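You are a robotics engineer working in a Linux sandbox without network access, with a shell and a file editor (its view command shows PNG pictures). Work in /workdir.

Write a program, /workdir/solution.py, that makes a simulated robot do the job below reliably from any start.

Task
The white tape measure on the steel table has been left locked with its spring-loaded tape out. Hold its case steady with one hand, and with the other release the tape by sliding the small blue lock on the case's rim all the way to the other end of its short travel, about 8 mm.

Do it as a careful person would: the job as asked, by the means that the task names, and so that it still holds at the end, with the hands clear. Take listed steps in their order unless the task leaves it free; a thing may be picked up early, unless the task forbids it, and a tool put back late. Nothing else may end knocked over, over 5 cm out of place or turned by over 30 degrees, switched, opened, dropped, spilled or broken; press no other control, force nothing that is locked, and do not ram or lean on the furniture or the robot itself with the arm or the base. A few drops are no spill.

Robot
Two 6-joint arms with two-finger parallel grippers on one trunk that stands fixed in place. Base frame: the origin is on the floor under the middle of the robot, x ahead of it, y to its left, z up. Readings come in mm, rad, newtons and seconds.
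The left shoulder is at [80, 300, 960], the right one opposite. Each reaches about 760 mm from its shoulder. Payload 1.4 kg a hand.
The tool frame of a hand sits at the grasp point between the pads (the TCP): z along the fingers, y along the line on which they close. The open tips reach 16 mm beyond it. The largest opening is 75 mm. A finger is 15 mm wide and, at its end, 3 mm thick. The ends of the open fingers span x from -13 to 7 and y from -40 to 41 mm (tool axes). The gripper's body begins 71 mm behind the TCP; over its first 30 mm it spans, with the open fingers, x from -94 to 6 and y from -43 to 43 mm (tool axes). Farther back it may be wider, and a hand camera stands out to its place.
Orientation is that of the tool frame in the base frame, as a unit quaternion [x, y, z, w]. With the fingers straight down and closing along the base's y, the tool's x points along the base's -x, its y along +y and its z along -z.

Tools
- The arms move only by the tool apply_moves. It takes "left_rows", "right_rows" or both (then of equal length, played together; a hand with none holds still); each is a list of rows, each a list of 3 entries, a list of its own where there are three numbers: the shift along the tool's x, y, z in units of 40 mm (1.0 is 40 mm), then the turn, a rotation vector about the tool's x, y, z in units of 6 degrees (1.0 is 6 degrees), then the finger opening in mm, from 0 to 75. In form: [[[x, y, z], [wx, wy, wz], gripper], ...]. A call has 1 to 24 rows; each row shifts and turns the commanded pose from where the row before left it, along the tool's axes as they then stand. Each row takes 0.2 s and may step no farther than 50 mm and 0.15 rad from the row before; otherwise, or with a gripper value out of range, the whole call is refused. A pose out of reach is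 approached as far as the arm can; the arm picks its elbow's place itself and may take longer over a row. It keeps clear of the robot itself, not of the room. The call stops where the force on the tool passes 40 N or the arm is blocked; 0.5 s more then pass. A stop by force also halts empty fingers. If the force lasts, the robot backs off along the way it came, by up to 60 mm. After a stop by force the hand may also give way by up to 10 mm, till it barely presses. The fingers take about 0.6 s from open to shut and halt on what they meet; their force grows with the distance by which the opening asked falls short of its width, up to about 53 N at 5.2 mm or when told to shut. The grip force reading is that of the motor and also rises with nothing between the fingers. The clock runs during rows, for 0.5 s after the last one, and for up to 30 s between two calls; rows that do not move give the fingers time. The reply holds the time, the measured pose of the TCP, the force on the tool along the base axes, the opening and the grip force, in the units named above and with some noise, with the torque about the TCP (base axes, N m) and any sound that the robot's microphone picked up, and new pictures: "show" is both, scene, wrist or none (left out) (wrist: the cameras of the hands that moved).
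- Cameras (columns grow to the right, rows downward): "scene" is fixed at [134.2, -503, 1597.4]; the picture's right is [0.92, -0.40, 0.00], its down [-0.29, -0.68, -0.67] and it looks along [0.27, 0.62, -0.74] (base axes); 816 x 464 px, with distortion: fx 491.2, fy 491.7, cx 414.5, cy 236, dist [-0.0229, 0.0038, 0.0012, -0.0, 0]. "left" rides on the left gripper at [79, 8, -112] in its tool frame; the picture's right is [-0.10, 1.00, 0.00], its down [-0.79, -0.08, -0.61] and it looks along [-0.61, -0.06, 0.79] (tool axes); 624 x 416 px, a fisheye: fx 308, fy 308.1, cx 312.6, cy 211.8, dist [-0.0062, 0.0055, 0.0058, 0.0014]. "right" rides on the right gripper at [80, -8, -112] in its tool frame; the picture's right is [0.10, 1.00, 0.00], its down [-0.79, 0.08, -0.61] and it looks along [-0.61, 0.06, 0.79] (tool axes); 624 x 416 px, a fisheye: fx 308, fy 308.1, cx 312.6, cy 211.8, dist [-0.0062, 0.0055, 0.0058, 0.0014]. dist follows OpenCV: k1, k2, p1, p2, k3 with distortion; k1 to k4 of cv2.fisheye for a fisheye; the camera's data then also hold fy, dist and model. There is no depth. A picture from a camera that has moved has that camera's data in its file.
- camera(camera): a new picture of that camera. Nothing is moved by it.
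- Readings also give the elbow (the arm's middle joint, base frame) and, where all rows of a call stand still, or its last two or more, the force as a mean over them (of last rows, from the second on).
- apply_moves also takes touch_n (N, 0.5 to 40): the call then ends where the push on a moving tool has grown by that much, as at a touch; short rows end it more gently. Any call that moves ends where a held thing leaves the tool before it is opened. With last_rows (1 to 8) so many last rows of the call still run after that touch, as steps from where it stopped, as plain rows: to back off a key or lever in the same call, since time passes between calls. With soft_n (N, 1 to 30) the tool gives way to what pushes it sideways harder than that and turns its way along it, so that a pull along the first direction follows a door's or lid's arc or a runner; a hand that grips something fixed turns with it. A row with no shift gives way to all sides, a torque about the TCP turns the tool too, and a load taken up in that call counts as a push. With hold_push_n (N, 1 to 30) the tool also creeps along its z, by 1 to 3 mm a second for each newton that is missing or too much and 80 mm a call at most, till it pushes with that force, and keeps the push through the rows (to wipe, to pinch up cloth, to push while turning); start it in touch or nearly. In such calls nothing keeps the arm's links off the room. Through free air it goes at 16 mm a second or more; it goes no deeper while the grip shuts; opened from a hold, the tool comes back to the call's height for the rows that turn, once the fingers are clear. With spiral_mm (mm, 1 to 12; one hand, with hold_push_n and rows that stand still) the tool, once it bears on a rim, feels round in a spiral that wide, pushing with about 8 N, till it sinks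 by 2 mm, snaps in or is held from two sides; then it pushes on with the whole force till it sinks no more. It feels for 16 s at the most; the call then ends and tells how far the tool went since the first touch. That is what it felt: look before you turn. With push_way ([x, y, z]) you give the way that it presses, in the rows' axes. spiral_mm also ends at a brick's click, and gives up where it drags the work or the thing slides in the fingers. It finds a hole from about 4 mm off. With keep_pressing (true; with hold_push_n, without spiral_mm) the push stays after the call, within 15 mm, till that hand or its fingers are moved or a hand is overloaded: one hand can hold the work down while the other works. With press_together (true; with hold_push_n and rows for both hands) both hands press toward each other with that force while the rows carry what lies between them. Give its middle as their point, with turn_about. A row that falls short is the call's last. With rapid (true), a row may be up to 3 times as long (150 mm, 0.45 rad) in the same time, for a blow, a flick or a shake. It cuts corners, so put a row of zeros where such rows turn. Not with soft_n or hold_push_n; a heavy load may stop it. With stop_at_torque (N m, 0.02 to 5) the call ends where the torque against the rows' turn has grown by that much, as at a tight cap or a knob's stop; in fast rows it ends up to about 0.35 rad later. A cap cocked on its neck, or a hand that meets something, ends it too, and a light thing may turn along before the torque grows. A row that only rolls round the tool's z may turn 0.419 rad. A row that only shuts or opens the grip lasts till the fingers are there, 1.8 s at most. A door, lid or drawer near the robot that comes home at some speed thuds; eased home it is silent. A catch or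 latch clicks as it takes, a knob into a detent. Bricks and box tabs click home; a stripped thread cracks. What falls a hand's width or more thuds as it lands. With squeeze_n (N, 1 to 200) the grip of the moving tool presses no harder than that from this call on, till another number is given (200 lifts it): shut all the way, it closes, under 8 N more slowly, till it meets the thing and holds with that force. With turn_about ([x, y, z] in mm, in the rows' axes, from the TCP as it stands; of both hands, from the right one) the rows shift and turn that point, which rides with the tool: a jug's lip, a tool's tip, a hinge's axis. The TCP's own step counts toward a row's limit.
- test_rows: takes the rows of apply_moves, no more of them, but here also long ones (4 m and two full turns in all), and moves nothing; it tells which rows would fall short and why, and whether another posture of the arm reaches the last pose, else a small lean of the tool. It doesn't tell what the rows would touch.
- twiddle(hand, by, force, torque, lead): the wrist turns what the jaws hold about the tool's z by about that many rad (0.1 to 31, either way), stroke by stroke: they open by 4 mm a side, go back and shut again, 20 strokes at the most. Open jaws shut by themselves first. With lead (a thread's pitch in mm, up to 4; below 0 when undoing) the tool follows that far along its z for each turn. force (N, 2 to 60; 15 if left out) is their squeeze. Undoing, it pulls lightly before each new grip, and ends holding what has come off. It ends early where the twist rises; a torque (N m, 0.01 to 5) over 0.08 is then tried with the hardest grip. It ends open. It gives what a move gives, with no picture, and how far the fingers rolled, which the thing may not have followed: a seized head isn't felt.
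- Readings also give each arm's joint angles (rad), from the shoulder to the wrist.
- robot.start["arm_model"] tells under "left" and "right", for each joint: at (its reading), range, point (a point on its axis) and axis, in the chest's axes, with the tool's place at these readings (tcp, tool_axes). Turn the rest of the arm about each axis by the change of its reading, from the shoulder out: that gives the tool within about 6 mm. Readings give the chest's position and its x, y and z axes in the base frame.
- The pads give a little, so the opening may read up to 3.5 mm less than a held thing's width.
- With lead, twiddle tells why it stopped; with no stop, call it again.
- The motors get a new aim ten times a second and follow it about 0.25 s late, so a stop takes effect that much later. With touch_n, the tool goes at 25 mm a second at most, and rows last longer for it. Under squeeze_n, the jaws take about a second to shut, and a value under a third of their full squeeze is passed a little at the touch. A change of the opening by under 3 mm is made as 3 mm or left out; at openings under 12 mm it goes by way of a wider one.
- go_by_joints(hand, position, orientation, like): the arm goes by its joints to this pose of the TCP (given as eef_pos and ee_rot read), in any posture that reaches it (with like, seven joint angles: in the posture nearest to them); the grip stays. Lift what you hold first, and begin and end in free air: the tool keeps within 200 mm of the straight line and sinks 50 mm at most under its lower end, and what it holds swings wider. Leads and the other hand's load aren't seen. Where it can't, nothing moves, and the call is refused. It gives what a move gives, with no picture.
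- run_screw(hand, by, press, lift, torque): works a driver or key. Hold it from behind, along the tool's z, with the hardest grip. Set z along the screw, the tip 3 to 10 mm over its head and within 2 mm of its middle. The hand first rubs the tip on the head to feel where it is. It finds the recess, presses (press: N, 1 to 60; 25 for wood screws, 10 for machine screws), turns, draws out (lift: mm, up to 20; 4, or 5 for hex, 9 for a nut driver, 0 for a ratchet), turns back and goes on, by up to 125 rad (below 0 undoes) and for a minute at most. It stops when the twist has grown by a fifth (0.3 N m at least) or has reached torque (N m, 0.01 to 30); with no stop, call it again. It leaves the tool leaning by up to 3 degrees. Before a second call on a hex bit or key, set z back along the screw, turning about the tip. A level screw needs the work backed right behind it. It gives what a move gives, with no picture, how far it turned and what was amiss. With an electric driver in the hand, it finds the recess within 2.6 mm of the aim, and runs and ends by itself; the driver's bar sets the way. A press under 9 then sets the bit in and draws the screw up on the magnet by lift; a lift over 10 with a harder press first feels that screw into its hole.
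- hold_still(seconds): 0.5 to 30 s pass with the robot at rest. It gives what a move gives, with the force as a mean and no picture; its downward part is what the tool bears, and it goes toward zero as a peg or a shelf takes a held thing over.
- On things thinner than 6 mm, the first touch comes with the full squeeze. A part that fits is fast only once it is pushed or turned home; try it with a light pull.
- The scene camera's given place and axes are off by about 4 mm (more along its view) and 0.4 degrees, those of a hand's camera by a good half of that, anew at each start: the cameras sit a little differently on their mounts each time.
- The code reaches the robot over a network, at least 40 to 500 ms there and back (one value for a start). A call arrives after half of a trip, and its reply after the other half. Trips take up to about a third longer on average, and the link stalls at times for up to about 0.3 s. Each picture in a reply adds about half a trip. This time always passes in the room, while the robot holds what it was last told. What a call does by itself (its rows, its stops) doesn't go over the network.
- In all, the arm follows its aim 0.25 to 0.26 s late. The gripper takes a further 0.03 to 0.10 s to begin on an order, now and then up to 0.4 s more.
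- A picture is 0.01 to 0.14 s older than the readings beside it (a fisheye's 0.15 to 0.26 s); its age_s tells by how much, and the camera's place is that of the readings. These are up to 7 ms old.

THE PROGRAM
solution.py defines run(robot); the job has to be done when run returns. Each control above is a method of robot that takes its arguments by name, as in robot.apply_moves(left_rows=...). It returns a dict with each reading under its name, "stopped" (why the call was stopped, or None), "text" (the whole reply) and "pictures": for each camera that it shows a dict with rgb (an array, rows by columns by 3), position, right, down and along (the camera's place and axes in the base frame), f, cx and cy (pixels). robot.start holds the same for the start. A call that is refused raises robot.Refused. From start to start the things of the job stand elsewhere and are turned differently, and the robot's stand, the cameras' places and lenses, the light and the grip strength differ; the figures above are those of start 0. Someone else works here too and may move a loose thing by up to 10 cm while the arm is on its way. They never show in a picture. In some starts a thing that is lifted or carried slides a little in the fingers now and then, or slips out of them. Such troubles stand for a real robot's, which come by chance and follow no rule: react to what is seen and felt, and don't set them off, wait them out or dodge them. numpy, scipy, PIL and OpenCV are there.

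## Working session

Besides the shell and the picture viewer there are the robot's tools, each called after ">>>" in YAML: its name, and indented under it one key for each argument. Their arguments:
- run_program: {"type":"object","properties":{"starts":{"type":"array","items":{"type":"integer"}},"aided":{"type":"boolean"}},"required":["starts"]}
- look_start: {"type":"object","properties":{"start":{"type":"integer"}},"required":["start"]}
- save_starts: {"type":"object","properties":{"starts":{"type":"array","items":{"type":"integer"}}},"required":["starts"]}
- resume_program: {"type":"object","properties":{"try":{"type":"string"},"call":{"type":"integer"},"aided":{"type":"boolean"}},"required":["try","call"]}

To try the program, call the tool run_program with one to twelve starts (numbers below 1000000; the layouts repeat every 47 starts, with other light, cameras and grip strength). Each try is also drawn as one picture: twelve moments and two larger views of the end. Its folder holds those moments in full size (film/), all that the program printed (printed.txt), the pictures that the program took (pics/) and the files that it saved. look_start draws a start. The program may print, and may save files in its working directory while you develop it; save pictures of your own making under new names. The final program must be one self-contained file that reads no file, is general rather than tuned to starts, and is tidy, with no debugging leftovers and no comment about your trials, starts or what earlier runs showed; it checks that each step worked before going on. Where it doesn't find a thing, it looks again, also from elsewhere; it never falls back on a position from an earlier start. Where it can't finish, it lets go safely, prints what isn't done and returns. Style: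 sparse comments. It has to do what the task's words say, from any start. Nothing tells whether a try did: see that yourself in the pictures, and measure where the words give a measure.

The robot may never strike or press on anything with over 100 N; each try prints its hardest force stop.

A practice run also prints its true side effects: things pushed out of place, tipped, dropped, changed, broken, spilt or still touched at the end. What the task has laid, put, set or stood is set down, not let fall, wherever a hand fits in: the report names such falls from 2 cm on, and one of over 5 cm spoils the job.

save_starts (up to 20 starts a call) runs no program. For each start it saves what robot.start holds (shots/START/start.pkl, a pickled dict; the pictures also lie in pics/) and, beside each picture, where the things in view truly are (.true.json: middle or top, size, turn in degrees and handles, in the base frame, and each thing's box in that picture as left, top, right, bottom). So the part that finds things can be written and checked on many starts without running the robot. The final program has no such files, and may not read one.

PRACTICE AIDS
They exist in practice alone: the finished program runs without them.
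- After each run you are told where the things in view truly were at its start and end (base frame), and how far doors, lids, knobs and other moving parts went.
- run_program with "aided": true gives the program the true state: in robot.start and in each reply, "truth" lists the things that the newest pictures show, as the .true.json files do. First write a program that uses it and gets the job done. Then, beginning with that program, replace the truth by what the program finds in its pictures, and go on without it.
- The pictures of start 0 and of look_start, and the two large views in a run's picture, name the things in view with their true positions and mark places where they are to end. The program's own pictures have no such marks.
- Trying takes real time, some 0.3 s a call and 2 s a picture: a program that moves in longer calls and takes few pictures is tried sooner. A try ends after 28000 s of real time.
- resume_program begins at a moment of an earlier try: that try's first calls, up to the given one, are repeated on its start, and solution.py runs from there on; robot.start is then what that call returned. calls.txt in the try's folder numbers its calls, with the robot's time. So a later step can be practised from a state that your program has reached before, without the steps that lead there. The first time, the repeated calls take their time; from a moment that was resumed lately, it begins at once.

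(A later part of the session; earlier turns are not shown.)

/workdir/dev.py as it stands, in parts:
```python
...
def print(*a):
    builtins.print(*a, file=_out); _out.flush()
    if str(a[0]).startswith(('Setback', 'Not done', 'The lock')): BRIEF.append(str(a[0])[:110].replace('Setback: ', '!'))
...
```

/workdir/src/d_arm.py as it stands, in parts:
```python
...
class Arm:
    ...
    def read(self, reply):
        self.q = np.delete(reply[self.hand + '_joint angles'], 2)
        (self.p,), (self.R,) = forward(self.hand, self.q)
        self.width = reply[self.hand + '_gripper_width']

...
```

>>> run_program:
  starts: [90,91,92,93,65,77,82,88,96,99,101,103]
  aided: true

```text
start 90: the program ran to its end; ended at 170 s after 142 calls; force stops 0; side effects: none; picture: runs/028_start90/film.png
truly, at the start (base frame, mm): second tape measure middle [608.0, -53.0, 885.0], turned 19.0 degrees; second tape lock slider middle [607.0, -9.0, 885.0], slid to 8.0 (shut 0.0, open 8.0); second fourth tape length middle [663.0, -68.0, 885.0], slid to 35.5 (shut 0.0, open 220.0); second tape hook middle [726.0, -48.0, 885.0], slid to 90.5 (shut 0.0, open 275.0)
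truly, at the end (base frame, mm): second tape measure middle [607.0, -51.0, 885.0], turned 24.0 degrees; second tape lock slider middle [595.0, -11.0, 885.0], slid to 0.0 (shut 0.0, open 8.0); second tape hook middle [641.0, -74.0, 885.0], slid to -0.0 (shut 0.0, open 275.0)
truly, parts that move: second tape lock slider slides from 0 (shut) to 8 (open) mm: 8 at the start, 0 to 8 on the way, 0 at the end; second fourth tape length slides from 0 (shut) to 220 (open) mm: 35.5 at the start, -0 to 35.5 on the way, -0 at the end; second tape hook slides from 0 (shut) to 275 (open) mm: 90.5 at the start, -0 to 90.5 on the way, -0 at the end
N13 looks 17 miss [-0.6, 1.7, -0.7] w26/27: 2>1.7 2>2.0 3>3.3 3>3.8 4>8.0 4>8.0 5>8.0 L=0.0 The lock is at the other end and the tape is released.

start 91: the program ran to its end; ended at 150 s after 149 calls; force stops 0; side effects: none; picture: runs/028_start91/film.png
truly, at the start (base frame, mm): second tape measure middle [533.0, -19.0, 885.0], turned -57.0 degrees; second tape lock slider middle [576.0, -8.0, 885.0], slid to 8.0 (shut 0.0, open 8.0); second tape hook middle [565.0, -132.0, 885.0], slid to 90.5 (shut 0.0, open 275.0); second fourth tape length middle [531.0, -76.0, 885.0], slid to 35.5 (shut 0.0, open 220.0); second first tape length middle [511.0, -46.0, 885.0], slid to -0.0 (shut 0.0, open 55.0)
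truly, at the end (base frame, mm): second tape measure middle [533.0, -19.0, 885.0], turned -57.0 degrees; second tape lock slider middle [572.0, -2.0, 885.0], slid to 0.0 (shut 0.0, open 8.0); second tape hook middle [516.0, -56.0, 885.0], slid to -0.0 (shut 0.0, open 275.0)
truly, parts that move: second tape lock slider slides from 0 (shut) to 8 (open) mm: 8 at the start, 0 to 8 on the way, 0 at the end; second tape hook slides from 0 (shut) to 275 (open) mm: 90.5 at the start, -0 to 90.5 on the way, -0 at the end; second fourth tape length slides from 0 (shut) to 220 (open) mm: 35.5 at the start, -0 to 35.5 on the way, -0 at the end; second first tape length slides from 0 (shut) to 55 (open) mm: -0 at the start, -0 to -0 on the way, -0 at the end
N14 looks 16 miss [0.1, 1.5, 0.3] w29/28: 4>1.6 4>1.8 5>2.0 6>5.9 6>8.0 6>8.0 7>8.0 L=0.5 The lock is at the other end and the tape is released.

start 92: the program ran to its end; ended at 226 s after 170 calls; force stops 0; side effects: none; picture: runs/028_start92/film.png
truly, at the start (base frame, mm): second tape measure middle [616.0, 22.0, 885.0], turned -13.0 degrees; second tape lock slider middle [639.0, 59.0, 885.0], slid to 8.0 (shut 0.0, open 8.0); second fourth tape length middle [654.0, -20.0, 885.0], slid to 35.5 (shut 0.0, open 220.0); second tape hook middle [718.0, -38.0, 885.0], slid to 90.5 (shut 0.0, open 275.0)
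truly, at the end (base frame, mm): second tape measure middle [616.0, 22.0, 885.0], turned -13.0 degrees; second tape lock slider middle [631.0, 62.0, 885.0], slid to 0.0 (shut 0.0, open 8.0); second tape hook middle [630.0, -16.0, 885.0], slid to -0.0 (shut 0.0, open 275.0)
truly, parts that move: second tape lock slider slides from 0 (shut) to 8 (open) mm: 8 at the start, -0 to 8 on the way, 0 at the end; second fourth tape length slides from 0 (shut) to 220 (open) mm: 35.5 at the start, -0 to 35.5 on the way, -0 at the end; second tape hook slides from 0 (shut) to 275 (open) mm: 90.5 at the start, -0 to 90.5 on the way, -0 at the end
N9 looks 18 miss [0.1, -0.8, -0.3] w29/28: 5>0.9 6>2.0 6>2.1 7>3.5 7>4.5 7>6.5 7>7.9 7>7.9 8>7.9 L=0.25 The lock is at the other end and the tape is released.

start 93: the program ran to its end; ended at 338 s after 263 calls; force stops 0; side effects: none; picture: runs/028_start93/film.png
truly, at the start (base frame, mm): second tape measure middle [651.0, -93.0, 885.0], turned 97.0 degrees; second tape lock slider middle [608.0, -84.0, 885.0], slid to 8.0 (shut 0.0, open 8.0); second fourth tape length middle [677.0, -43.0, 885.0], slid to 35.5 (shut 0.0, open 220.0); second tape hook middle [671.0, 23.0, 885.0], slid to 90.5 (shut 0.0, open 275.0)
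truly, at the end (base frame, mm): second tape measure middle [650.0, -99.0, 885.0], turned 113.0 degrees; second tape lock slider middle [610.0, -110.0, 885.0], slid to 0.0 (shut 0.0, open 8.0); second tape hook middle [673.0, -65.0, 885.0], slid to -0.0 (shut 0.0, open 275.0)
truly, parts that move: second tape lock slider slides from 0 (shut) to 8 (open) mm: 8 at the start, 0 to 8 on the way, 0 at the end; second fourth tape length slides from 0 (shut) to 220 (open) mm: 35.5 at the start, -0 to 35.5 on the way, -0 at the end; second tape hook slides from 0 (shut) to 275 (open) mm: 90.5 at the start, -0 to 90.5 on the way, -0 at the end; second first tape length slides from 0 (shut) to 55 (open) mm: -0 at the start, -0 to -0 on the way, -0 at the end
N9 looks 17 miss [1.4, -0.3, -2.1] w19/23: 6>1.3 7>1.6 8>1.7 !the case slipped. L=5.0 N9 looks 43 miss [1.1, -0.6, -1.3] w23/26: STOP !the left arm was held up: stopped in row 2 (left hand): the held thing left the tool; the commanded p L=0.0 The lock is at the other end and the tape is released.

start 65: the program ran to its end; ended at 252 s after 239 calls; force stops 0; side effects: none; picture: runs/028_start65/film.png
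truly, at the start (base frame, mm): second tape measure middle [564.0, 228.0, 885.0], turned 127.0 degrees; second tape lock slider middle [522.0, 214.0, 885.0], slid to 8.0 (shut 0.0, open 8.0); second tape hook middle [523.0, 338.0, 885.0], slid to 90.5 (shut 0.0, open 275.0); second fourth tape length middle [561.0, 285.0, 885.0], slid to 35.5 (shut 0.0, open 220.0)
truly, at the end (base frame, mm): second tape measure middle [538.0, 209.0, 885.0], turned 124.0 degrees; second tape lock slider middle [500.0, 191.0, 885.0], slid to 0.0 (shut 0.0, open 8.0); second tape hook middle [554.0, 247.0, 885.0], slid to -0.0 (shut 0.0, open 275.0)
truly, parts that move: second tape lock slider slides from 0 (shut) to 8 (open) mm: 8 at the start, -0 to 8 on the way, 0 at the end; second tape hook slides from 0 (shut) to 275 (open) mm: 90.5 at the start, -0 to 90.5 on the way, -0 at the end; second fourth tape length slides from 0 (shut) to 220 (open) mm: 35.5 at the start, -0 to 35.5 on the way, -0 at the end
NUDGE N6 looks 30 miss [-0.5, -0.4, 0.3] w25/26: 9>1.0 9>1.5 10>4.4 10>7.0 10>6.9 11>7.5 L=0.0 The lock is at the other end and the tape is released.

start 77: the program ran to its end; ended at 244 s after 241 calls; force stops 0; side effects: none; picture: runs/028_start77/film.png
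truly, at the start (base frame, mm): second tape measure middle [584.0, 244.0, 885.0], turned -123.0 degrees; second tape lock slider middle [611.0, 209.0, 885.0], slid to 8.0 (shut 0.0, open 8.0); second fourth tape length middle [531.0, 223.0, 885.0], slid to 35.5 (shut 0.0, open 220.0); second tape hook middle [494.0, 168.0, 885.0], slid to 90.5 (shut 0.0, open 275.0)
truly, at the end (base frame, mm): second tape measure middle [565.0, 222.0, 885.0], turned -128.0 degrees; second tape lock slider middle [595.0, 192.0, 885.0], slid to 0.0 (shut 0.0, open 8.0); second tape hook middle [524.0, 225.0, 885.0], slid to -0.0 (shut 0.0, open 275.0)
truly, parts that move: second tape lock slider slides from 0 (shut) to 8 (open) mm: 8 at the start, -0 to 8 on the way, 0 at the end; second fourth tape length slides from 0 (shut) to 220 (open) mm: 35.5 at the start, -0 to 35.5 on the way, -0 at the end; second tape hook slides from 0 (shut) to 275 (open) mm: 90.5 at the start, -0 to 90.5 on the way, -0 at the end; second first tape length slides from 0 (shut) to 55 (open) mm: -0 at the start, -0 to -0 on the way, -0 at the end; second third tape length slides from 0 (shut) to 165 (open) mm: -0 at the start, -0 to -0 on the way, -0 at the end
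NUDGE N15 looks 30 miss [0.2, 0.2, -2.1] w24/26: 7>0.8 8>0.9 9>1.4 10>2.0 11>3.4 11>5.7 11>7.5 11>8.0 12>8.0 L=-0.5 The lock is at the other end and the tape is released.

start 82: the program ran to its end; ended at 680 s after 531 calls; force stops 0; side effects: none; picture: runs/028_start82/film.png
truly, at the start (base frame, mm): second tape measure middle [611.0, -29.0, 885.0], turned -51.0 degrees; second tape lock slider middle [652.0, -13.0, 885.0], slid to 8.0 (shut 0.0, open 8.0); second tape hook middle [656.0, -138.0, 885.0], slid to 90.5 (shut 0.0, open 275.0); second fourth tape length middle [615.0, -86.0, 885.0], slid to 35.5 (shut 0.0, open 220.0)
truly, at the end (base frame, mm): second tape measure middle [595.0, -11.0, 885.0], turned -40.0 degrees; second tape lock slider middle [628.0, 17.0, 885.0], slid to 1.6 (shut 0.0, open 8.0)
truly, parts that move: second tape lock slider slides from 0 (shut) to 8 (open) mm: 8 at the start, 1.6 to 8 on the way, 1.6 at the end; second tape hook slides from 0 (shut) to 275 (open) mm: 90.5 at the start, -0 to 90.5 on the way, -0 at the end; second fourth tape length slides from 0 (shut) to 220 (open) mm: 35.5 at the start, -0 to 35.5 on the way, -0 at the end
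NUDGE N12 looks 34 miss [0.5, -0.0, -1.4] w29/28: STOP !the left arm was held up: stopped in row 2 (left hand): the arm was blocked; the commanded pose is no L=7.75 N14 looks 60 miss [-0.7, -0.3, -0.5] w29/28: 8>1.5 8>1.8 9>2.1 STOP !the left arm was held up: stopped in row 2 (left hand): the arm was blocked; the commanded pose is no L=3.5 N13 looks 92 miss [-2.0, -0.1, -2.1] w29/28: STOP !the left arm was held up: stopped in row 2 (left hand): the arm was blocked; the commanded pose is no L=2.25 Not done: the lock isn't known to be at its stop; it may have 2 mm to go.

start 88: the program ran to its end; ended at 445 s after 397 calls; force stops 0; side effects: none; picture: runs/028_start88/film.png
truly, at the start (base frame, mm): second tape measure middle [637.0, 78.0, 885.0], turned -113.0 degrees; second tape lock slider middle [670.0, 49.0, 885.0], slid to 8.0 (shut 0.0, open 8.0); second fourth tape length middle [589.0, 48.0, 885.0], slid to 35.5 (shut 0.0, open 220.0); second tape hook middle [562.0, -13.0, 885.0], slid to 90.5 (shut 0.0, open 275.0)
truly, at the end (base frame, mm): second tape measure middle [623.0, 65.0, 885.0], turned -123.0 degrees; second tape lock slider middle [655.0, 38.0, 885.0], slid to 0.0 (shut 0.0, open 8.0); second tape hook middle [582.0, 66.0, 885.0], slid to -0.0 (shut 0.0, open 275.0)
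truly, parts that move: second tape lock slider slides from 0 (shut) to 8 (open) mm: 8 at the start, -0 to 8 on the way, 0 at the end; second fourth tape length slides from 0 (shut) to 220 (open) mm: 35.5 at the start, -0 to 35.5 on the way, -0 at the end; second tape hook slides from 0 (shut) to 275 (open) mm: 90.5 at the start, -0 to 90.5 on the way, -0 at the end; second first tape length slides from 0 (shut) to 55 (open) mm: -0 at the start, -0 to -0 on the way, -0 at the end; second third tape length slides from 0 (shut) to 165 (open) mm: -0 at the start, -0 to -0 on the way, -0 at the end
N8 looks 16 miss [0.3, -1.3, -2.3] w22/25: 7>1.0 8>1.4 9>1.9 10>4.2 10>4.4 11>4.2 12>4.6 13>5.0 14>5.1 L=3.0 NUDGE N8 looks 61 miss [-0.1, 0.3, -1.6] w24/26: 7>0.9 8>1.0 9>2.8 9>2.8 10>2.6 L=0.0 The lock is at the other end and the tape is released.

start 96: the program ran to its end; ended at 170 s after 175 calls; force stops 0; side effects: none; picture: runs/028_start96/film.png
truly, at the start (base frame, mm): second tape measure middle [556.0, 23.0, 885.0], turned -63.0 degrees; second tape lock slider middle [600.0, 29.0, 885.0], slid to 8.0 (shut 0.0, open 8.0); second tape hook middle [576.0, -93.0, 885.0], slid to 90.5 (shut 0.0, open 275.0); second fourth tape length middle [548.0, -33.0, 885.0], slid to 35.5 (shut 0.0, open 220.0); second first tape length middle [532.0, -2.0, 885.0], slid to -0.0 (shut 0.0, open 55.0)
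truly, at the end (base frame, mm): second tape measure middle [556.0, 23.0, 885.0], turned -63.0 degrees; second tape lock slider middle [596.0, 37.0, 885.0], slid to 0.0 (shut 0.0, open 8.0); second tape hook middle [536.0, -12.0, 885.0], slid to -0.0 (shut 0.0, open 275.0)
truly, parts that move: second tape lock slider slides from 0 (shut) to 8 (open) mm: 8 at the start, -0 to 8 on the way, 0 at the end; second tape hook slides from 0 (shut) to 275 (open) mm: 90.5 at the start, -0 to 90.5 on the way, -0 at the end; second fourth tape length slides from 0 (shut) to 220 (open) mm: 35.5 at the start, -0 to 35.5 on the way, -0 at the end; second first tape length slides from 0 (shut) to 55 (open) mm: -0 at the start, -0 to -0 on the way, -0 at the end
N12 looks 18 miss [1.2, -0.2, -2.6] w29/28: 7>2.8 7>3.7 7>4.2 8>5.2 8>6.3 8>8.0 8>8.0 9>8.0 L=0.0 The lock is at the other end and the tape is released.

start 99: the program ran to its end; ended at 294 s after 251 calls; force stops 0; side effects: none; picture: runs/028_start99/film.png
truly, at the start (base frame, mm): second tape measure middle [621.0, 244.0, 885.0], turned -149.0 degrees; second tape lock slider middle [631.0, 201.0, 885.0], slid to 8.0 (shut 0.0, open 8.0); second tape hook middle [507.0, 215.0, 885.0], slid to 90.5 (shut 0.0, open 275.0); second fourth tape length middle [564.0, 248.0, 885.0], slid to 35.5 (shut 0.0, open 220.0)
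truly, at the end (base frame, mm): second tape measure middle [617.0, 218.0, 885.0], turned -151.0 degrees; second tape lock slider middle [632.0, 178.0, 885.0], slid to 0.0 (shut 0.0, open 8.0); second tape hook middle [581.0, 237.0, 885.0], slid to -0.0 (shut 0.0, open 275.0)
truly, parts that move: second tape lock slider slides from 0 (shut) to 8 (open) mm: 8 at the start, -0 to 8 on the way, 0 at the end; second tape hook slides from 0 (shut) to 275 (open) mm: 90.5 at the start, -0 to 90.5 on the way, -0 at the end; second fourth tape length slides from 0 (shut) to 220 (open) mm: 35.5 at the start, -0 to 35.5 on the way, -0 at the end; second first tape length slides from 0 (shut) to 55 (open) mm: -0 at the start, -0 to -0 on the way, -0 at the end; second third tape length slides from 0 (shut) to 165 (open) mm: -0 at the start, -0 to -0 on the way, -0 at the end
NUDGE N14 looks 28 miss [0.8, -0.7, -1.8] w23/25: 7>1.0 8>1.0 9>1.6 10>1.9 11>2.7 12>3.8 12>4.5 13>6.0 13>8.0 13>8.0 14>8.0 L=0.25 The lock is at the other end and the tape is released.

start 101: the program ran to its end; ended at 247 s after 256 calls; force stops 0; side effects: none; picture: runs/028_start101/film.png
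truly, at the start (base frame, mm): second tape measure middle [621.0, 186.0, 885.0], turned -67.0 degrees; second tape lock slider middle [665.0, 189.0, 885.0], slid to 8.0 (shut 0.0, open 8.0); second first tape length middle [595.0, 163.0, 885.0], slid to -0.0 (shut 0.0, open 55.0); second fourth tape length middle [609.0, 131.0, 885.0], slid to 35.5 (shut 0.0, open 220.0); second tape hook middle [632.0, 69.0, 885.0], slid to 90.5 (shut 0.0, open 275.0)
truly, at the end (base frame, mm): second tape measure middle [599.0, 167.0, 885.0], turned -54.0 degrees; second tape lock slider middle [636.0, 186.0, 885.0], slid to 0.0 (shut 0.0, open 8.0); second tape hook middle [584.0, 129.0, 885.0], slid to -0.0 (shut 0.0, open 275.0)
truly, parts that move: second tape lock slider slides from 0 (shut) to 8 (open) mm: 8 at the start, -0 to 8 on the way, 0 at the end; second first tape length slides from 0 (shut) to 55 (open) mm: -0 at the start, -0 to -0 on the way, -0 at the end; second fourth tape length slides from 0 (shut) to 220 (open) mm: 35.5 at the start, -0 to 35.5 on the way, -0 at the end; second tape hook slides from 0 (shut) to 275 (open) mm: 90.5 at the start, -0 to 90.5 on the way, -0 at the end
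NUDGE N6 looks 31 miss [-0.5, 0.3, -2.7] w28/27: 9>1.0 10>1.9 10>2.7 10>2.8 11>5.1 11>6.4 11>7.3 11>7.9 12>8.0 L=0.25 The lock is at the other end and the tape is released.

start 103: the program ran to its end; ended at 192 s after 182 calls; force stops 0; side effects: none; picture: runs/028_start103/film.png
truly, at the start (base frame, mm): second tape measure middle [609.0, 33.0, 885.0], turned -105.0 degrees; second tape lock slider middle [646.0, 8.0, 885.0], slid to 8.0 (shut 0.0, open 8.0); second tape hook middle [546.0, -67.0, 885.0], slid to 90.5 (shut 0.0, open 275.0); second fourth tape length middle [565.0, -3.0, 885.0], slid to 35.5 (shut 0.0, open 220.0)
truly, at the end (base frame, mm): second tape measure middle [609.0, 33.0, 885.0], turned -103.0 degrees; second tape lock slider middle [649.0, 18.0, 885.0], slid to 0.0 (shut 0.0, open 8.0); second tape hook middle [571.0, 19.0, 885.0], slid to -0.0 (shut 0.0, open 275.0)
truly, parts that move: second tape lock slider slides from 0 (shut) to 8 (open) mm: 8 at the start, -0 to 8 on the way, 0 at the end; second tape hook slides from 0 (shut) to 275 (open) mm: 90.5 at the start, -0 to 90.5 on the way, -0 at the end; second fourth tape length slides from 0 (shut) to 220 (open) mm: 35.5 at the start, -0 to 35.5 on the way, -0 at the end; second third tape length slides from 0 (shut) to 165 (open) mm: -0 at the start, -0 to -0 on the way, -0 at the end; second first tape length slides from 0 (shut) to 55 (open) mm: -0 at the start, -0 to -0 on the way, -0 at the end
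N9 looks 19 miss [-1.3, 0.4, -2.8] w21/24: 7>1.5 7>1.7 8>4.4 8>5.1 9>7.7 9>7.9 10>7.6 L=None L=None The lock is at the other end and the tape is released.
```

```bash
cd /workdir && cat > sl.sh <<'E'
#!/bin/bash
# slide steps of a run, compactly
python3 - "$1" <<'P'
import sys,re
L=open(f'/workdir/runs/{sys.argv[1]}/log.txt').read().split('\n'); sq=lambda l: re.sub(r'\[\s+','[',re.sub(r'\s+',' ',l)).replace("'","").replace('. ',' ').replace('.]',']').replace('.0 ',' ')
for a,b in zip(L,L[1:]):
    m=re.match(r'(\d+) .* slide \w+ (\d+) .*tip (\[.*?\]) F.*\| \[(.*?)\] (\S+) lock (\S+)',a)
    if m: print(sq(f"{m[1]} tip{m[3]} yaw {m[5]} lock {m[6]} "+re.sub(r' (off|shift)=\[.*?\]','',b).replace('force=','F').replace('weight=','W').replace('width=','w')))
    elif re.match(r'\s+(hold|slide) ',a) and ('foot' in a or 'pinch' in b): print(sq(re.sub(r"'p': \[.*?\], ",'',a)))
    elif re.match(r'Setback|\s+(cost|after)=',a): print(sq(a)[:90])
P
E
chmod +x sl.sh; ./sl.sh 028_start82
```

```text
 cost=9.8
 after=5.7
 cost=5.5
 cost=4.6
 hold right {room: 28.21, cost: 1.99, q: [0.3, 0.97, 0.93, 0.6, 0.88, 1.05], foot: [-6.0, -3.0, 16.0], press: 11.06, point: [-8.0, 6.0, 20.0], opening: 0.0} z [-0.32 0.69 -0.65] x [-0.94 -0.33 0.12]
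34 tip[19.5 46.2 -5.5] yaw -45 lock 8 F2 W0 gone=0.1 lag=11.3 w28.9
35 tip[19.6 46.3 -5.5] yaw -45 lock 7.9 F3 W0 gone=0.1 lag=14.4 w28.9
36 tip[19.5 46.3 -5.5] yaw -45 lock 7.9 F4 W0.7 gone=0.2 lag=25.2 w28.9
37 tip[19.4 46.3 -5.6] yaw -45 lock 7.8 F5 W3.2 gone=0.3 lag=51 w28.9
38 tip[19.3 46.3 -5.7] yaw -45 lock 7.7 F6 W4.8 gone=0.5 lag=68.3 w28.9
39 tip[19.1 46 -5.6] yaw -45 lock 7.6 F7 W4.8 gone=0.6 lag=72.1 w28.9
Setback: the left arm was held up: stopped in row 2 (left hand): the arm was blocked; the 
 cost=8.5
 cost=7.5
 hold right {room: 38.55, cost: 2.14, q: [0.28, 0.92, 1.02, 0.56, 0.87, 1.04], foot: [-6.0, -3.0, 16.0], press: 11.35, point: [-8.0, -6.0, 20.0], opening: 0.0} z [-0.31 0.69 -0.65] x [-0.94 -0.31 0.13]
Setback: the left arm was held up: stopped in row 2 (left hand): the arm was blocked; the 
 cost=11.4
 cost=10.3
 hold right {room: 35.3, cost: 2.09, q: [0.28, 0.93, 1.01, 0.56, 0.87, 1.04], foot: [-6.0, -3.0, 16.0], press: 11.37, point: [-8.0, -6.0, 20.0], opening: 0.0} z [-0.29 0.71 -0.65] x [-0.95 -0.27 0.13]
Setback: the left arm was held up: stopped in row 2 (left hand): the arm was blocked; the 
```

```bash
cd /workdir && ./sl.sh 028_start93; echo; ./sl.sh 028_start88
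```

```text
 cost=6.1
 cost=4.6
 hold right {room: 33.49, cost: 1.49, q: [0.13, 0.92, 0.99, 0.53, 1.11, 0.77], foot: [7.5, -3.0, 16.0], press: 11.06, point: [-20.0, 18.0, 20.0], opening: 0.0} z [0.43 -0.61 -0.67] x [0.64 0.73 -0.25]
17 tip[17.8 45.9 -1.3] yaw 97 lock 7.8 F2 W0 gone=-0 lag=12.7 w19.4
18 tip[17.6 45.9 -1.2] yaw 97 lock 7.7 F3 W0.2 gone=0.2 lag=18.3 w19.4
19 tip[17.5 46 -1.2] yaw 97 lock 7.6 F4 W2.7 gone=0.6 lag=34.9 w19.2
20 tip[17.2 46.1 -1.3] yaw 97 lock 7.4 F5 W3.4 gone=0.7 lag=44.5 w19.2
21 tip[16.9 46.4 -1.2] yaw 100 lock 6.4 F6 W3.4 gone=1.3 lag=43.8 w19.2
22 tip[16.9 46.7 -1.1] yaw 102 lock 5.8 F7 W3.4 gone=1.6 lag=42.3 w19.1
23 tip[16.8 47.3 -1.2] yaw 106 lock 5.1 F8 W3.4 gone=1.7 lag=39 w19.1
Setback: the case slipped.
 cost=5.8
 cost=4.4
 hold right {room: 26.46, cost: 1.53, q: [0.06, 0.97, 1.04, 0.35, 0.81, 0.71], foot: [7.5, -3.0, 16.0], press: 11.49, point: [-20.0, 18.0, 20.0], opening: 0.0} z [0.54 -0.68 -0.5 ] x [0.66 0.71 -0.24]
43 tip[11.6 45.4 -1.4] yaw 107 lock 3.1 F2 W0 gone=0.3 lag=9.3 w23.2
Setback: the left arm was held up: stopped in row 2 (left hand): the held thing left the t

 cost=6.7
 cost=5.9
 hold left {room: 32.88, cost: 2.31, q: [0.19, 1.0, 0.89, 0.51, 1.29, 1.13], foot: [7.5, 3.0, 16.0], press: 7.11, point: [-20.0, 18.0, 20.0], opening: 0.0} z [0.16 0.73 -0.66] x [0.95 -0.29 -0.09]
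16 tip[17.8 49.7 -0.4] yaw -112 lock 7.9 F2 W0 gone=0.1 lag=8.7 w21.9
17 tip[17.8 49.7 -0.4] yaw -112 lock 7.8 F3 W1 gone=0.1 lag=12.2 w21.9
18 tip[17.8 49.7 -0.4] yaw -112 lock 7.7 F4 W3.5 gone=0.1 lag=30.4 w21.9
19 tip[17.7 49.7 -0.4] yaw -112 lock 7.6 F5 W3.7 gone=0.5 lag=32.7 w21.6
20 tip[17.7 49.7 -0.4] yaw -112 lock 7.5 F6 W3.7 gone=0.6 lag=31.6 w21.6
21 tip[17.2 49.7 -0.4] yaw -112 lock 7.1 F7 W3.7 gone=1 lag=32.3 w21.6
22 tip[17 49.7 -0.3] yaw -112 lock 6.8 F8 W3.7 gone=1.4 lag=33.8 w21.6
23 tip[16.4 49.7 -0.4] yaw -112 lock 6.3 F9 W3.7 gone=1.9 lag=34.9 w21.6
24 tip[14.2 49.7 -0.3] yaw -112 lock 4.1 F10 W3.7 gone=4.2 lag=36.3 w21.6
25 tip[14.2 49.8 -0.2] yaw -111 lock 3.8 F10 W3.7 gone=4.4 lag=36.9 w21.6
26 tip[14.6 49.8 -0.2] yaw -111 lock 3.7 F11 W3.7 gone=4.2 lag=40.4 w21.4
27 tip[14.6 49.9 -0.1] yaw -110 lock 3.5 F12 W3.7 gone=4.6 lag=41.6 w21.2
28 tip[14.6 49.8 -0.1] yaw -110 lock 3.1 F13 W3.7 gone=5 lag=42.7 w20.9
29 tip[15 49.8 0 ] yaw -110 lock 2.8 F14 W3.7 gone=5.1 lag=44.8 w20.7
 cost=10.9
 after=4.4
 cost=5.2
 cost=4.3
 hold left {room: 28.31, cost: 2.25, q: [0.23, 0.96, 0.97, 0.47, 1.3, 1.13], foot: [7.5, 3.0, 16.0], press: 6.95, point: [-20.0, 18.0, 20.0], opening: 0.0} z [0.02 0.75 -0.66] x [0.99 -0.1 -0.09]
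61 tip[8.5 46.6 -1.9] yaw -125 lock 2.6 F2 W0 gone=-0 lag=8.5 w24.4
62 tip[8.4 46.6 -1.9] yaw -125 lock 2.5 F3 W1 gone=0 lag=7.5 w24.4
63 tip[8.4 46.6 -2 ] yaw -125 lock 2.4 F4 W3.5 gone=0 lag=23.1 w24.4
64 tip[8.3 46.6 -1.9] yaw -125 lock 2.3 F5 W4.2 gone=0.1 lag=26.6 w24.4
65 tip[8.1 46.6 -1.9] yaw -125 lock 2 F6 W4.2 gone=0.4 lag=25 w24.4
66 tip[7.6 46.6 -1.9] yaw -125 lock 1.6 F7 W4.2 gone=0.9 lag=22.4 w24.4
67 tip[7.5 46.6 -1.9] yaw -125 lock 1.3 F8 W4.2 gone=1 lag=21.3 w24.4
68 tip[6.3 46.6 -1.8] yaw -124 lock -0 F9 W4.2 gone=2.8 lag=20.1 w23.9
69 tip[6.4 46.7 -1.7] yaw -124 lock -0 F9 W4.2 gone=2.8 lag=20.1 w23.9
70 tip[6.7 46.6 -1.7] yaw -123 lock -0 F10 W4.2 gone=2.6 lag=21.4 w23.9
```

```bash
cd /workdir && sed -i "s/ slide \\\\w+ (\\\\d+) .\*tip/ slide \\\\w+ (\\\\d+) .*tip/" sl.sh; grep -E "^(3[89]|6[6-9]|7[0-1]|9[6-9]) " -A1 runs/028_start82/log.txt | grep -vE '^--' | tr -s ' ' | cut -c1-200; grep -E "^ +slide" runs/028_start82/log.txt runs/028_start93/log.txt runs/028_start88/log.txt| tr -s ' ' | tr -d "'" | cut -c10-230
```

```text
38 222s l slide ok 80 22 case [589.4 -5.4 873.6] -46.0 tilt [ 1.1 -4.1] tip [19.3 46.3 -5.7] F [-2. -3. 4.] L None | [587.0, -7.0] -45.0 lock 7.7
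 force=6.0 weight=4.8 gone=0.5 off=[-0.4 -0. -0.2] shift=[-0.9 4.5 -3.6] lag=68.3 width=28.9
39 225s l slide ok 81 23 case [589. -5.2 873.2] -45.9 tilt [ 1.1 -4.3] tip [19.1 46. -5.6] F [ 3. -0. 5.] L None | [587.0, -7.0] -45.0 lock 7.6
 force=7.0 weight=4.8 gone=0.6 off=[-0.5 -0.3 -0.1] shift=[-1.4 4.8 -4. ] lag=72.1 width=28.9
66 414s l slide ok 101 35 case [590.2 -5.5 873.2] -44.7 tilt [ 1.3 -4.1] tip [16.9 46.1 -5. ] F [7. 2. 6.] L None | [589.0, -8.0] -44.0
 force=8.0 weight=4.7 gone=1.5 off=[-1.2 -0. -0.4] shift=[-1.5 5.2 -3.1] lag=72.9 width=28.9
67 418s l slide ok 101 37 case [589.9 -5.5 872.9] -44.8 tilt [ 1.3 -4.1] tip [16.7 46.1 -5. ] F [5. 0. 5.] L None | [589.0, -8.0] -43.0
 force=8.0 weight=4.7 gone=1.8 off=[-1.4 0. -0.4] shift=[-1.8 5.2 -3.4] lag=72.9 width=28.9
68 421s l slide ok 105 38 case [590.1 -5.8 873.3] -44.8 tilt [ 1.2 -4. ] tip [16.3 46.2 -4.9] F [9. 2. 6.] L None | [589.0, -8.0] -43.0
 force=9.0 weight=4.7 gone=2.1 off=[-1.8 0.1 -0.3] shift=[-1.6 5. -3. ] lag=73.6 width=28.9
69 473s l see_lock ok 189 60 case [593.2 -4.8 874.9] -43.6 tilt [ 0.6 -3.5] tip [-83.8 66.7 103.4] F [-4. -2. -2.] L 3.5 | [592.0, -9.0] -42.0 lock 2.9
 cost=11.4
70 504s l first_look ok 182 60 case [593.8 -5.8 873.3] -43.0 tilt [ 0.8 -3.4] tip [-68.1 5.4 127.9] F [-2. 1. 1.] L None | [592.0, -9.0] -42.0
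71 508s l first_look ok 144 60 case [596.1 -6.1 876.5] -42.7 tilt [ 0.6 -3.3] tip [16.2 47.2 58.4] F [-8. -3. -1.] L None | [592.0, -9.0] -42.0 lock 2.9
72 519s r first_look ok 190 59 case [589.8 -4.4 899.9] -41.8 tilt [-0.4 -2.1] tip [ 41.3 -69.5 105.4] F [-4. -5. -1.] L None | [592.0, -9.0] -42.0 lock 2.9
96 616s l slide ok 108 38 case [592.5 -8.4 873.4] -42.9 tilt [ 1.3 -3.9] tip [14.4 46.3 -6.1] F [3. 1. 4.] L None | [592.0, -9.0] -42.0
 force=6.0 weight=4.7 gone=0.2 off=[-0.4 0.1 0.2] shift=[-1.1 4.6 -2.9] lag=66.2 width=28.9
97 620s l slide ok 106 38 case [592.8 -7.6 873.5] -42.8 tilt [ 1.3 -3.8] tip [14.3 46.3 -6.1] F [7. 2. 6.] L None | [592.0, -9.0] -41.0
 force=7.0 weight=4.7 gone=0.3 off=[-0.5 0.1 0.2] shift=[-0.8 5.4 -2.8] lag=70.4 width=28.9
98 671s l see_lock ok 190 60 case [596.4 -6.3 874.9] -41.7 tilt [ 0.5 -3.4] tip [-81.5 69.6 103.1] F [-11. -4. -4.] L 2.25 | [595.0, -11.0] -40.0 lock 1.6
Not done: the lock isn't known to be at its stop; it may have 2 mm to go.
start82/log.txt: slide left {cost: 2.47, p: [8.19, 46.35, 7.57], q: [0.32, 1.11, 0.73, 0.65, 1.29, 1.17], opening: 37.64, overlap: 4.17} z [ 0.68 0. -0.73] x [ 0. -1. -0.]
start82/log.txt: slide left {cost: 2.44, p: [8.19, 46.35, 7.57], q: [0.32, 1.1, 0.74, 0.65, 1.28, 1.17], opening: 37.64, overlap: 4.17} z [ 0.68 0. -0.73] x [ 0. -1. -0.]
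start82/log.txt: slide left {cost: 5.4, p: [8.19, 46.35, 7.57], q: [0.32, 1.1, 0.75, 0.64, 1.3, 1.19], opening: 37.64, overlap: 4.17} z [ 0.68 0. -0.73] x [ 0. -1. -0.]
start82/log.txt: slide left {cost: 5.39, p: [8.19, 46.35, 7.57], q: [0.33, 1.1, 0.75, 0.64, 1.3, 1.19], opening: 37.64, overlap: 4.17} z [ 0.68 0. -0.73] x [ 0. -1. -0.]
start82/log.txt: slide left {cost: 8.26, p: [10.37, 46.35, 7.56], q: [0.33, 1.09, 0.75, 0.62, 1.33, 1.22], opening: 37.64, overlap: 5.67} z [ 0.68 0. -0.73] x [ 0. -1. -0.]
start82/log.txt: slide left {cost: 8.25, p: [10.37, 46.35, 7.56], q: [0.33, 1.09, 0.76, 0.62, 1.33, 1.22], opening: 37.64, overlap: 5.67} z [ 0.68 0. -0.73] x [ 0. -1. -0.]
start93/log.txt: slide left {cost: 3.1, p: [31.05, 49.33, 6.34], q: [0.47, 0.93, 1.45, -0.26, 0.87, -1.95], opening: 32.79, overlap: 5.15} z [-0.92 -0.2 -0.34] x [ 0.18 -0.98 0.07]
start93/log.txt: slide left {cost: 2.58, p: [31.05, 49.33, 6.34], q: [0.47, 0.97, 1.4, -0.26, 0.87, -1.95], opening: 32.79, overlap: 5.15} z [-0.92 -0.2 -0.34] x [ 0.18 -0.98 0.07]
start93/log.txt: slide left {cost: 2.67, p: [25.58, 51.25, 8.87], q: [0.63, 0.91, 1.31, 0.05, 1.39, -1.94], opening: 36.49, overlap: 4.56} z [-0.75 -0.33 -0.57] x [ 0.26 -0.94 0.2 ]
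start93/log.txt: slide left {cost: 2.7, p: [25.58, 51.25, 8.87], q: [0.63, 0.91, 1.31, 0.04, 1.39, -1.94], opening: 36.49, overlap: 4.56} z [-0.75 -0.33 -0.57] x [ 0.26 -0.94 0.2 ]
start88/log.txt: slide right {cost: 3.6, p: [31.39, 46.37, 8.82], q: [0.34, 1.15, 0.88, 0.0, 1.06, 1.19], opening: 34.44, overlap: 3.09} z [-0.86 0.25 -0.44] x [-0.22 -0.97 -0.11]
start88/log.txt: slide right {cost: 3.54, p: [31.06, 46.08, 8.86], q: [0.35, 1.11, 0.96, -0.06, 1.13, 1.2], opening: 34.56, overlap: 2.7} z [-0.84 0.31 -0.44] x [-0.27 -0.95 -0.14]
start88/log.txt: slide right {cost: 1.98, p: [27.14, 46.35, 8.21], q: [0.32, 1.07, 0.97, 0.14, 1.03, 1.21], opening: 35.53, overlap: 6.15} z [-0.85 -0. -0.53] x [ 0. -1. 0.]
start88/log.txt: slide right {cost: 1.97, p: [27.14, 46.35, 8.21], q: [0.32, 1.07, 0.96, 0.14, 1.03, 1.21], opening: 35.53, overlap: 6.15} z [-0.85 -0. -0.53] x [ 0. -1. 0.]
```

```bash
cd /workdir && head -c 600 runs/028_start82/calls.txt; grep -n -i -B1 "blocked" runs/028_start82/calls.txt | cut -c1-400 | head; grep -h "blocked" runs/028_start82/log.txt | head -3 | cut -c1-300; grep -l "blocked" runs/*/log.txt runs/*/printed.txt | tr '\n' ' '
```

```text
1 0.6 s test_rows
2 3.3 s apply_moves
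3 3.6 s test_rows
4 6.4 s apply_moves
5 6.6 s camera
6 7.3 s test_rows
7 10.1 s apply_moves
8 10.4 s test_rows
9 13.1 s apply_moves
10 13.4 s camera
11 13.9 s camera
12 25.6 s test_rows
13 28.4 s apply_moves
14 28.7 s test_rows
15 31.5 s apply_moves
16 31.7 s camera
17 32.3 s test_rows
18 35.1 s apply_moves
19 35.4 s test_rows
20 38.2 s apply_moves
21 38.5 s camera
22 39.0 s test_rows
23 43.6 s apply_moves
24 43.9 s camera
25 45.2 s test_rows
26 48.1 s apply_moves
27 48.3 s camera
28 49.3 s test_rows
29 52.4 s apply_moves
30 52.6 s camera
31 53.2 s test_ro  stopped: stopped in row 2 (left hand): the arm was blocked; the commanded pose is now the measured one
  > stopped in row 2 (left hand): the arm was blocked; the commanded pose is now the measured one
Setback: the left arm was held up: stopped in row 2 (left hand): the arm was blocked; the commanded pose is now the measured one.
runs/018_start18/log.txt runs/019_start18/log.txt runs/019_start35/log.txt runs/020_start18/log.txt runs/021_start18/log.txt runs/025_start53/log.txt runs/028_start82/log.txt runs/010_start2/printed.txt runs/010_start5/printed.txt runs/013_start2/printed.txt runs/013_start5/printed.txt runs/014_start25/printed.txt runs/016_start2/printed.txt runs/016_start7/printed.txt runs/018_start18/printed.txt runs/019_start18/printed.txt runs/019_start35/printed.txt runs/020_start18/printed.txt runs/021_start18/printed.txt runs/025_start53/printed.txt runs/028_start82/printed.txt 
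```

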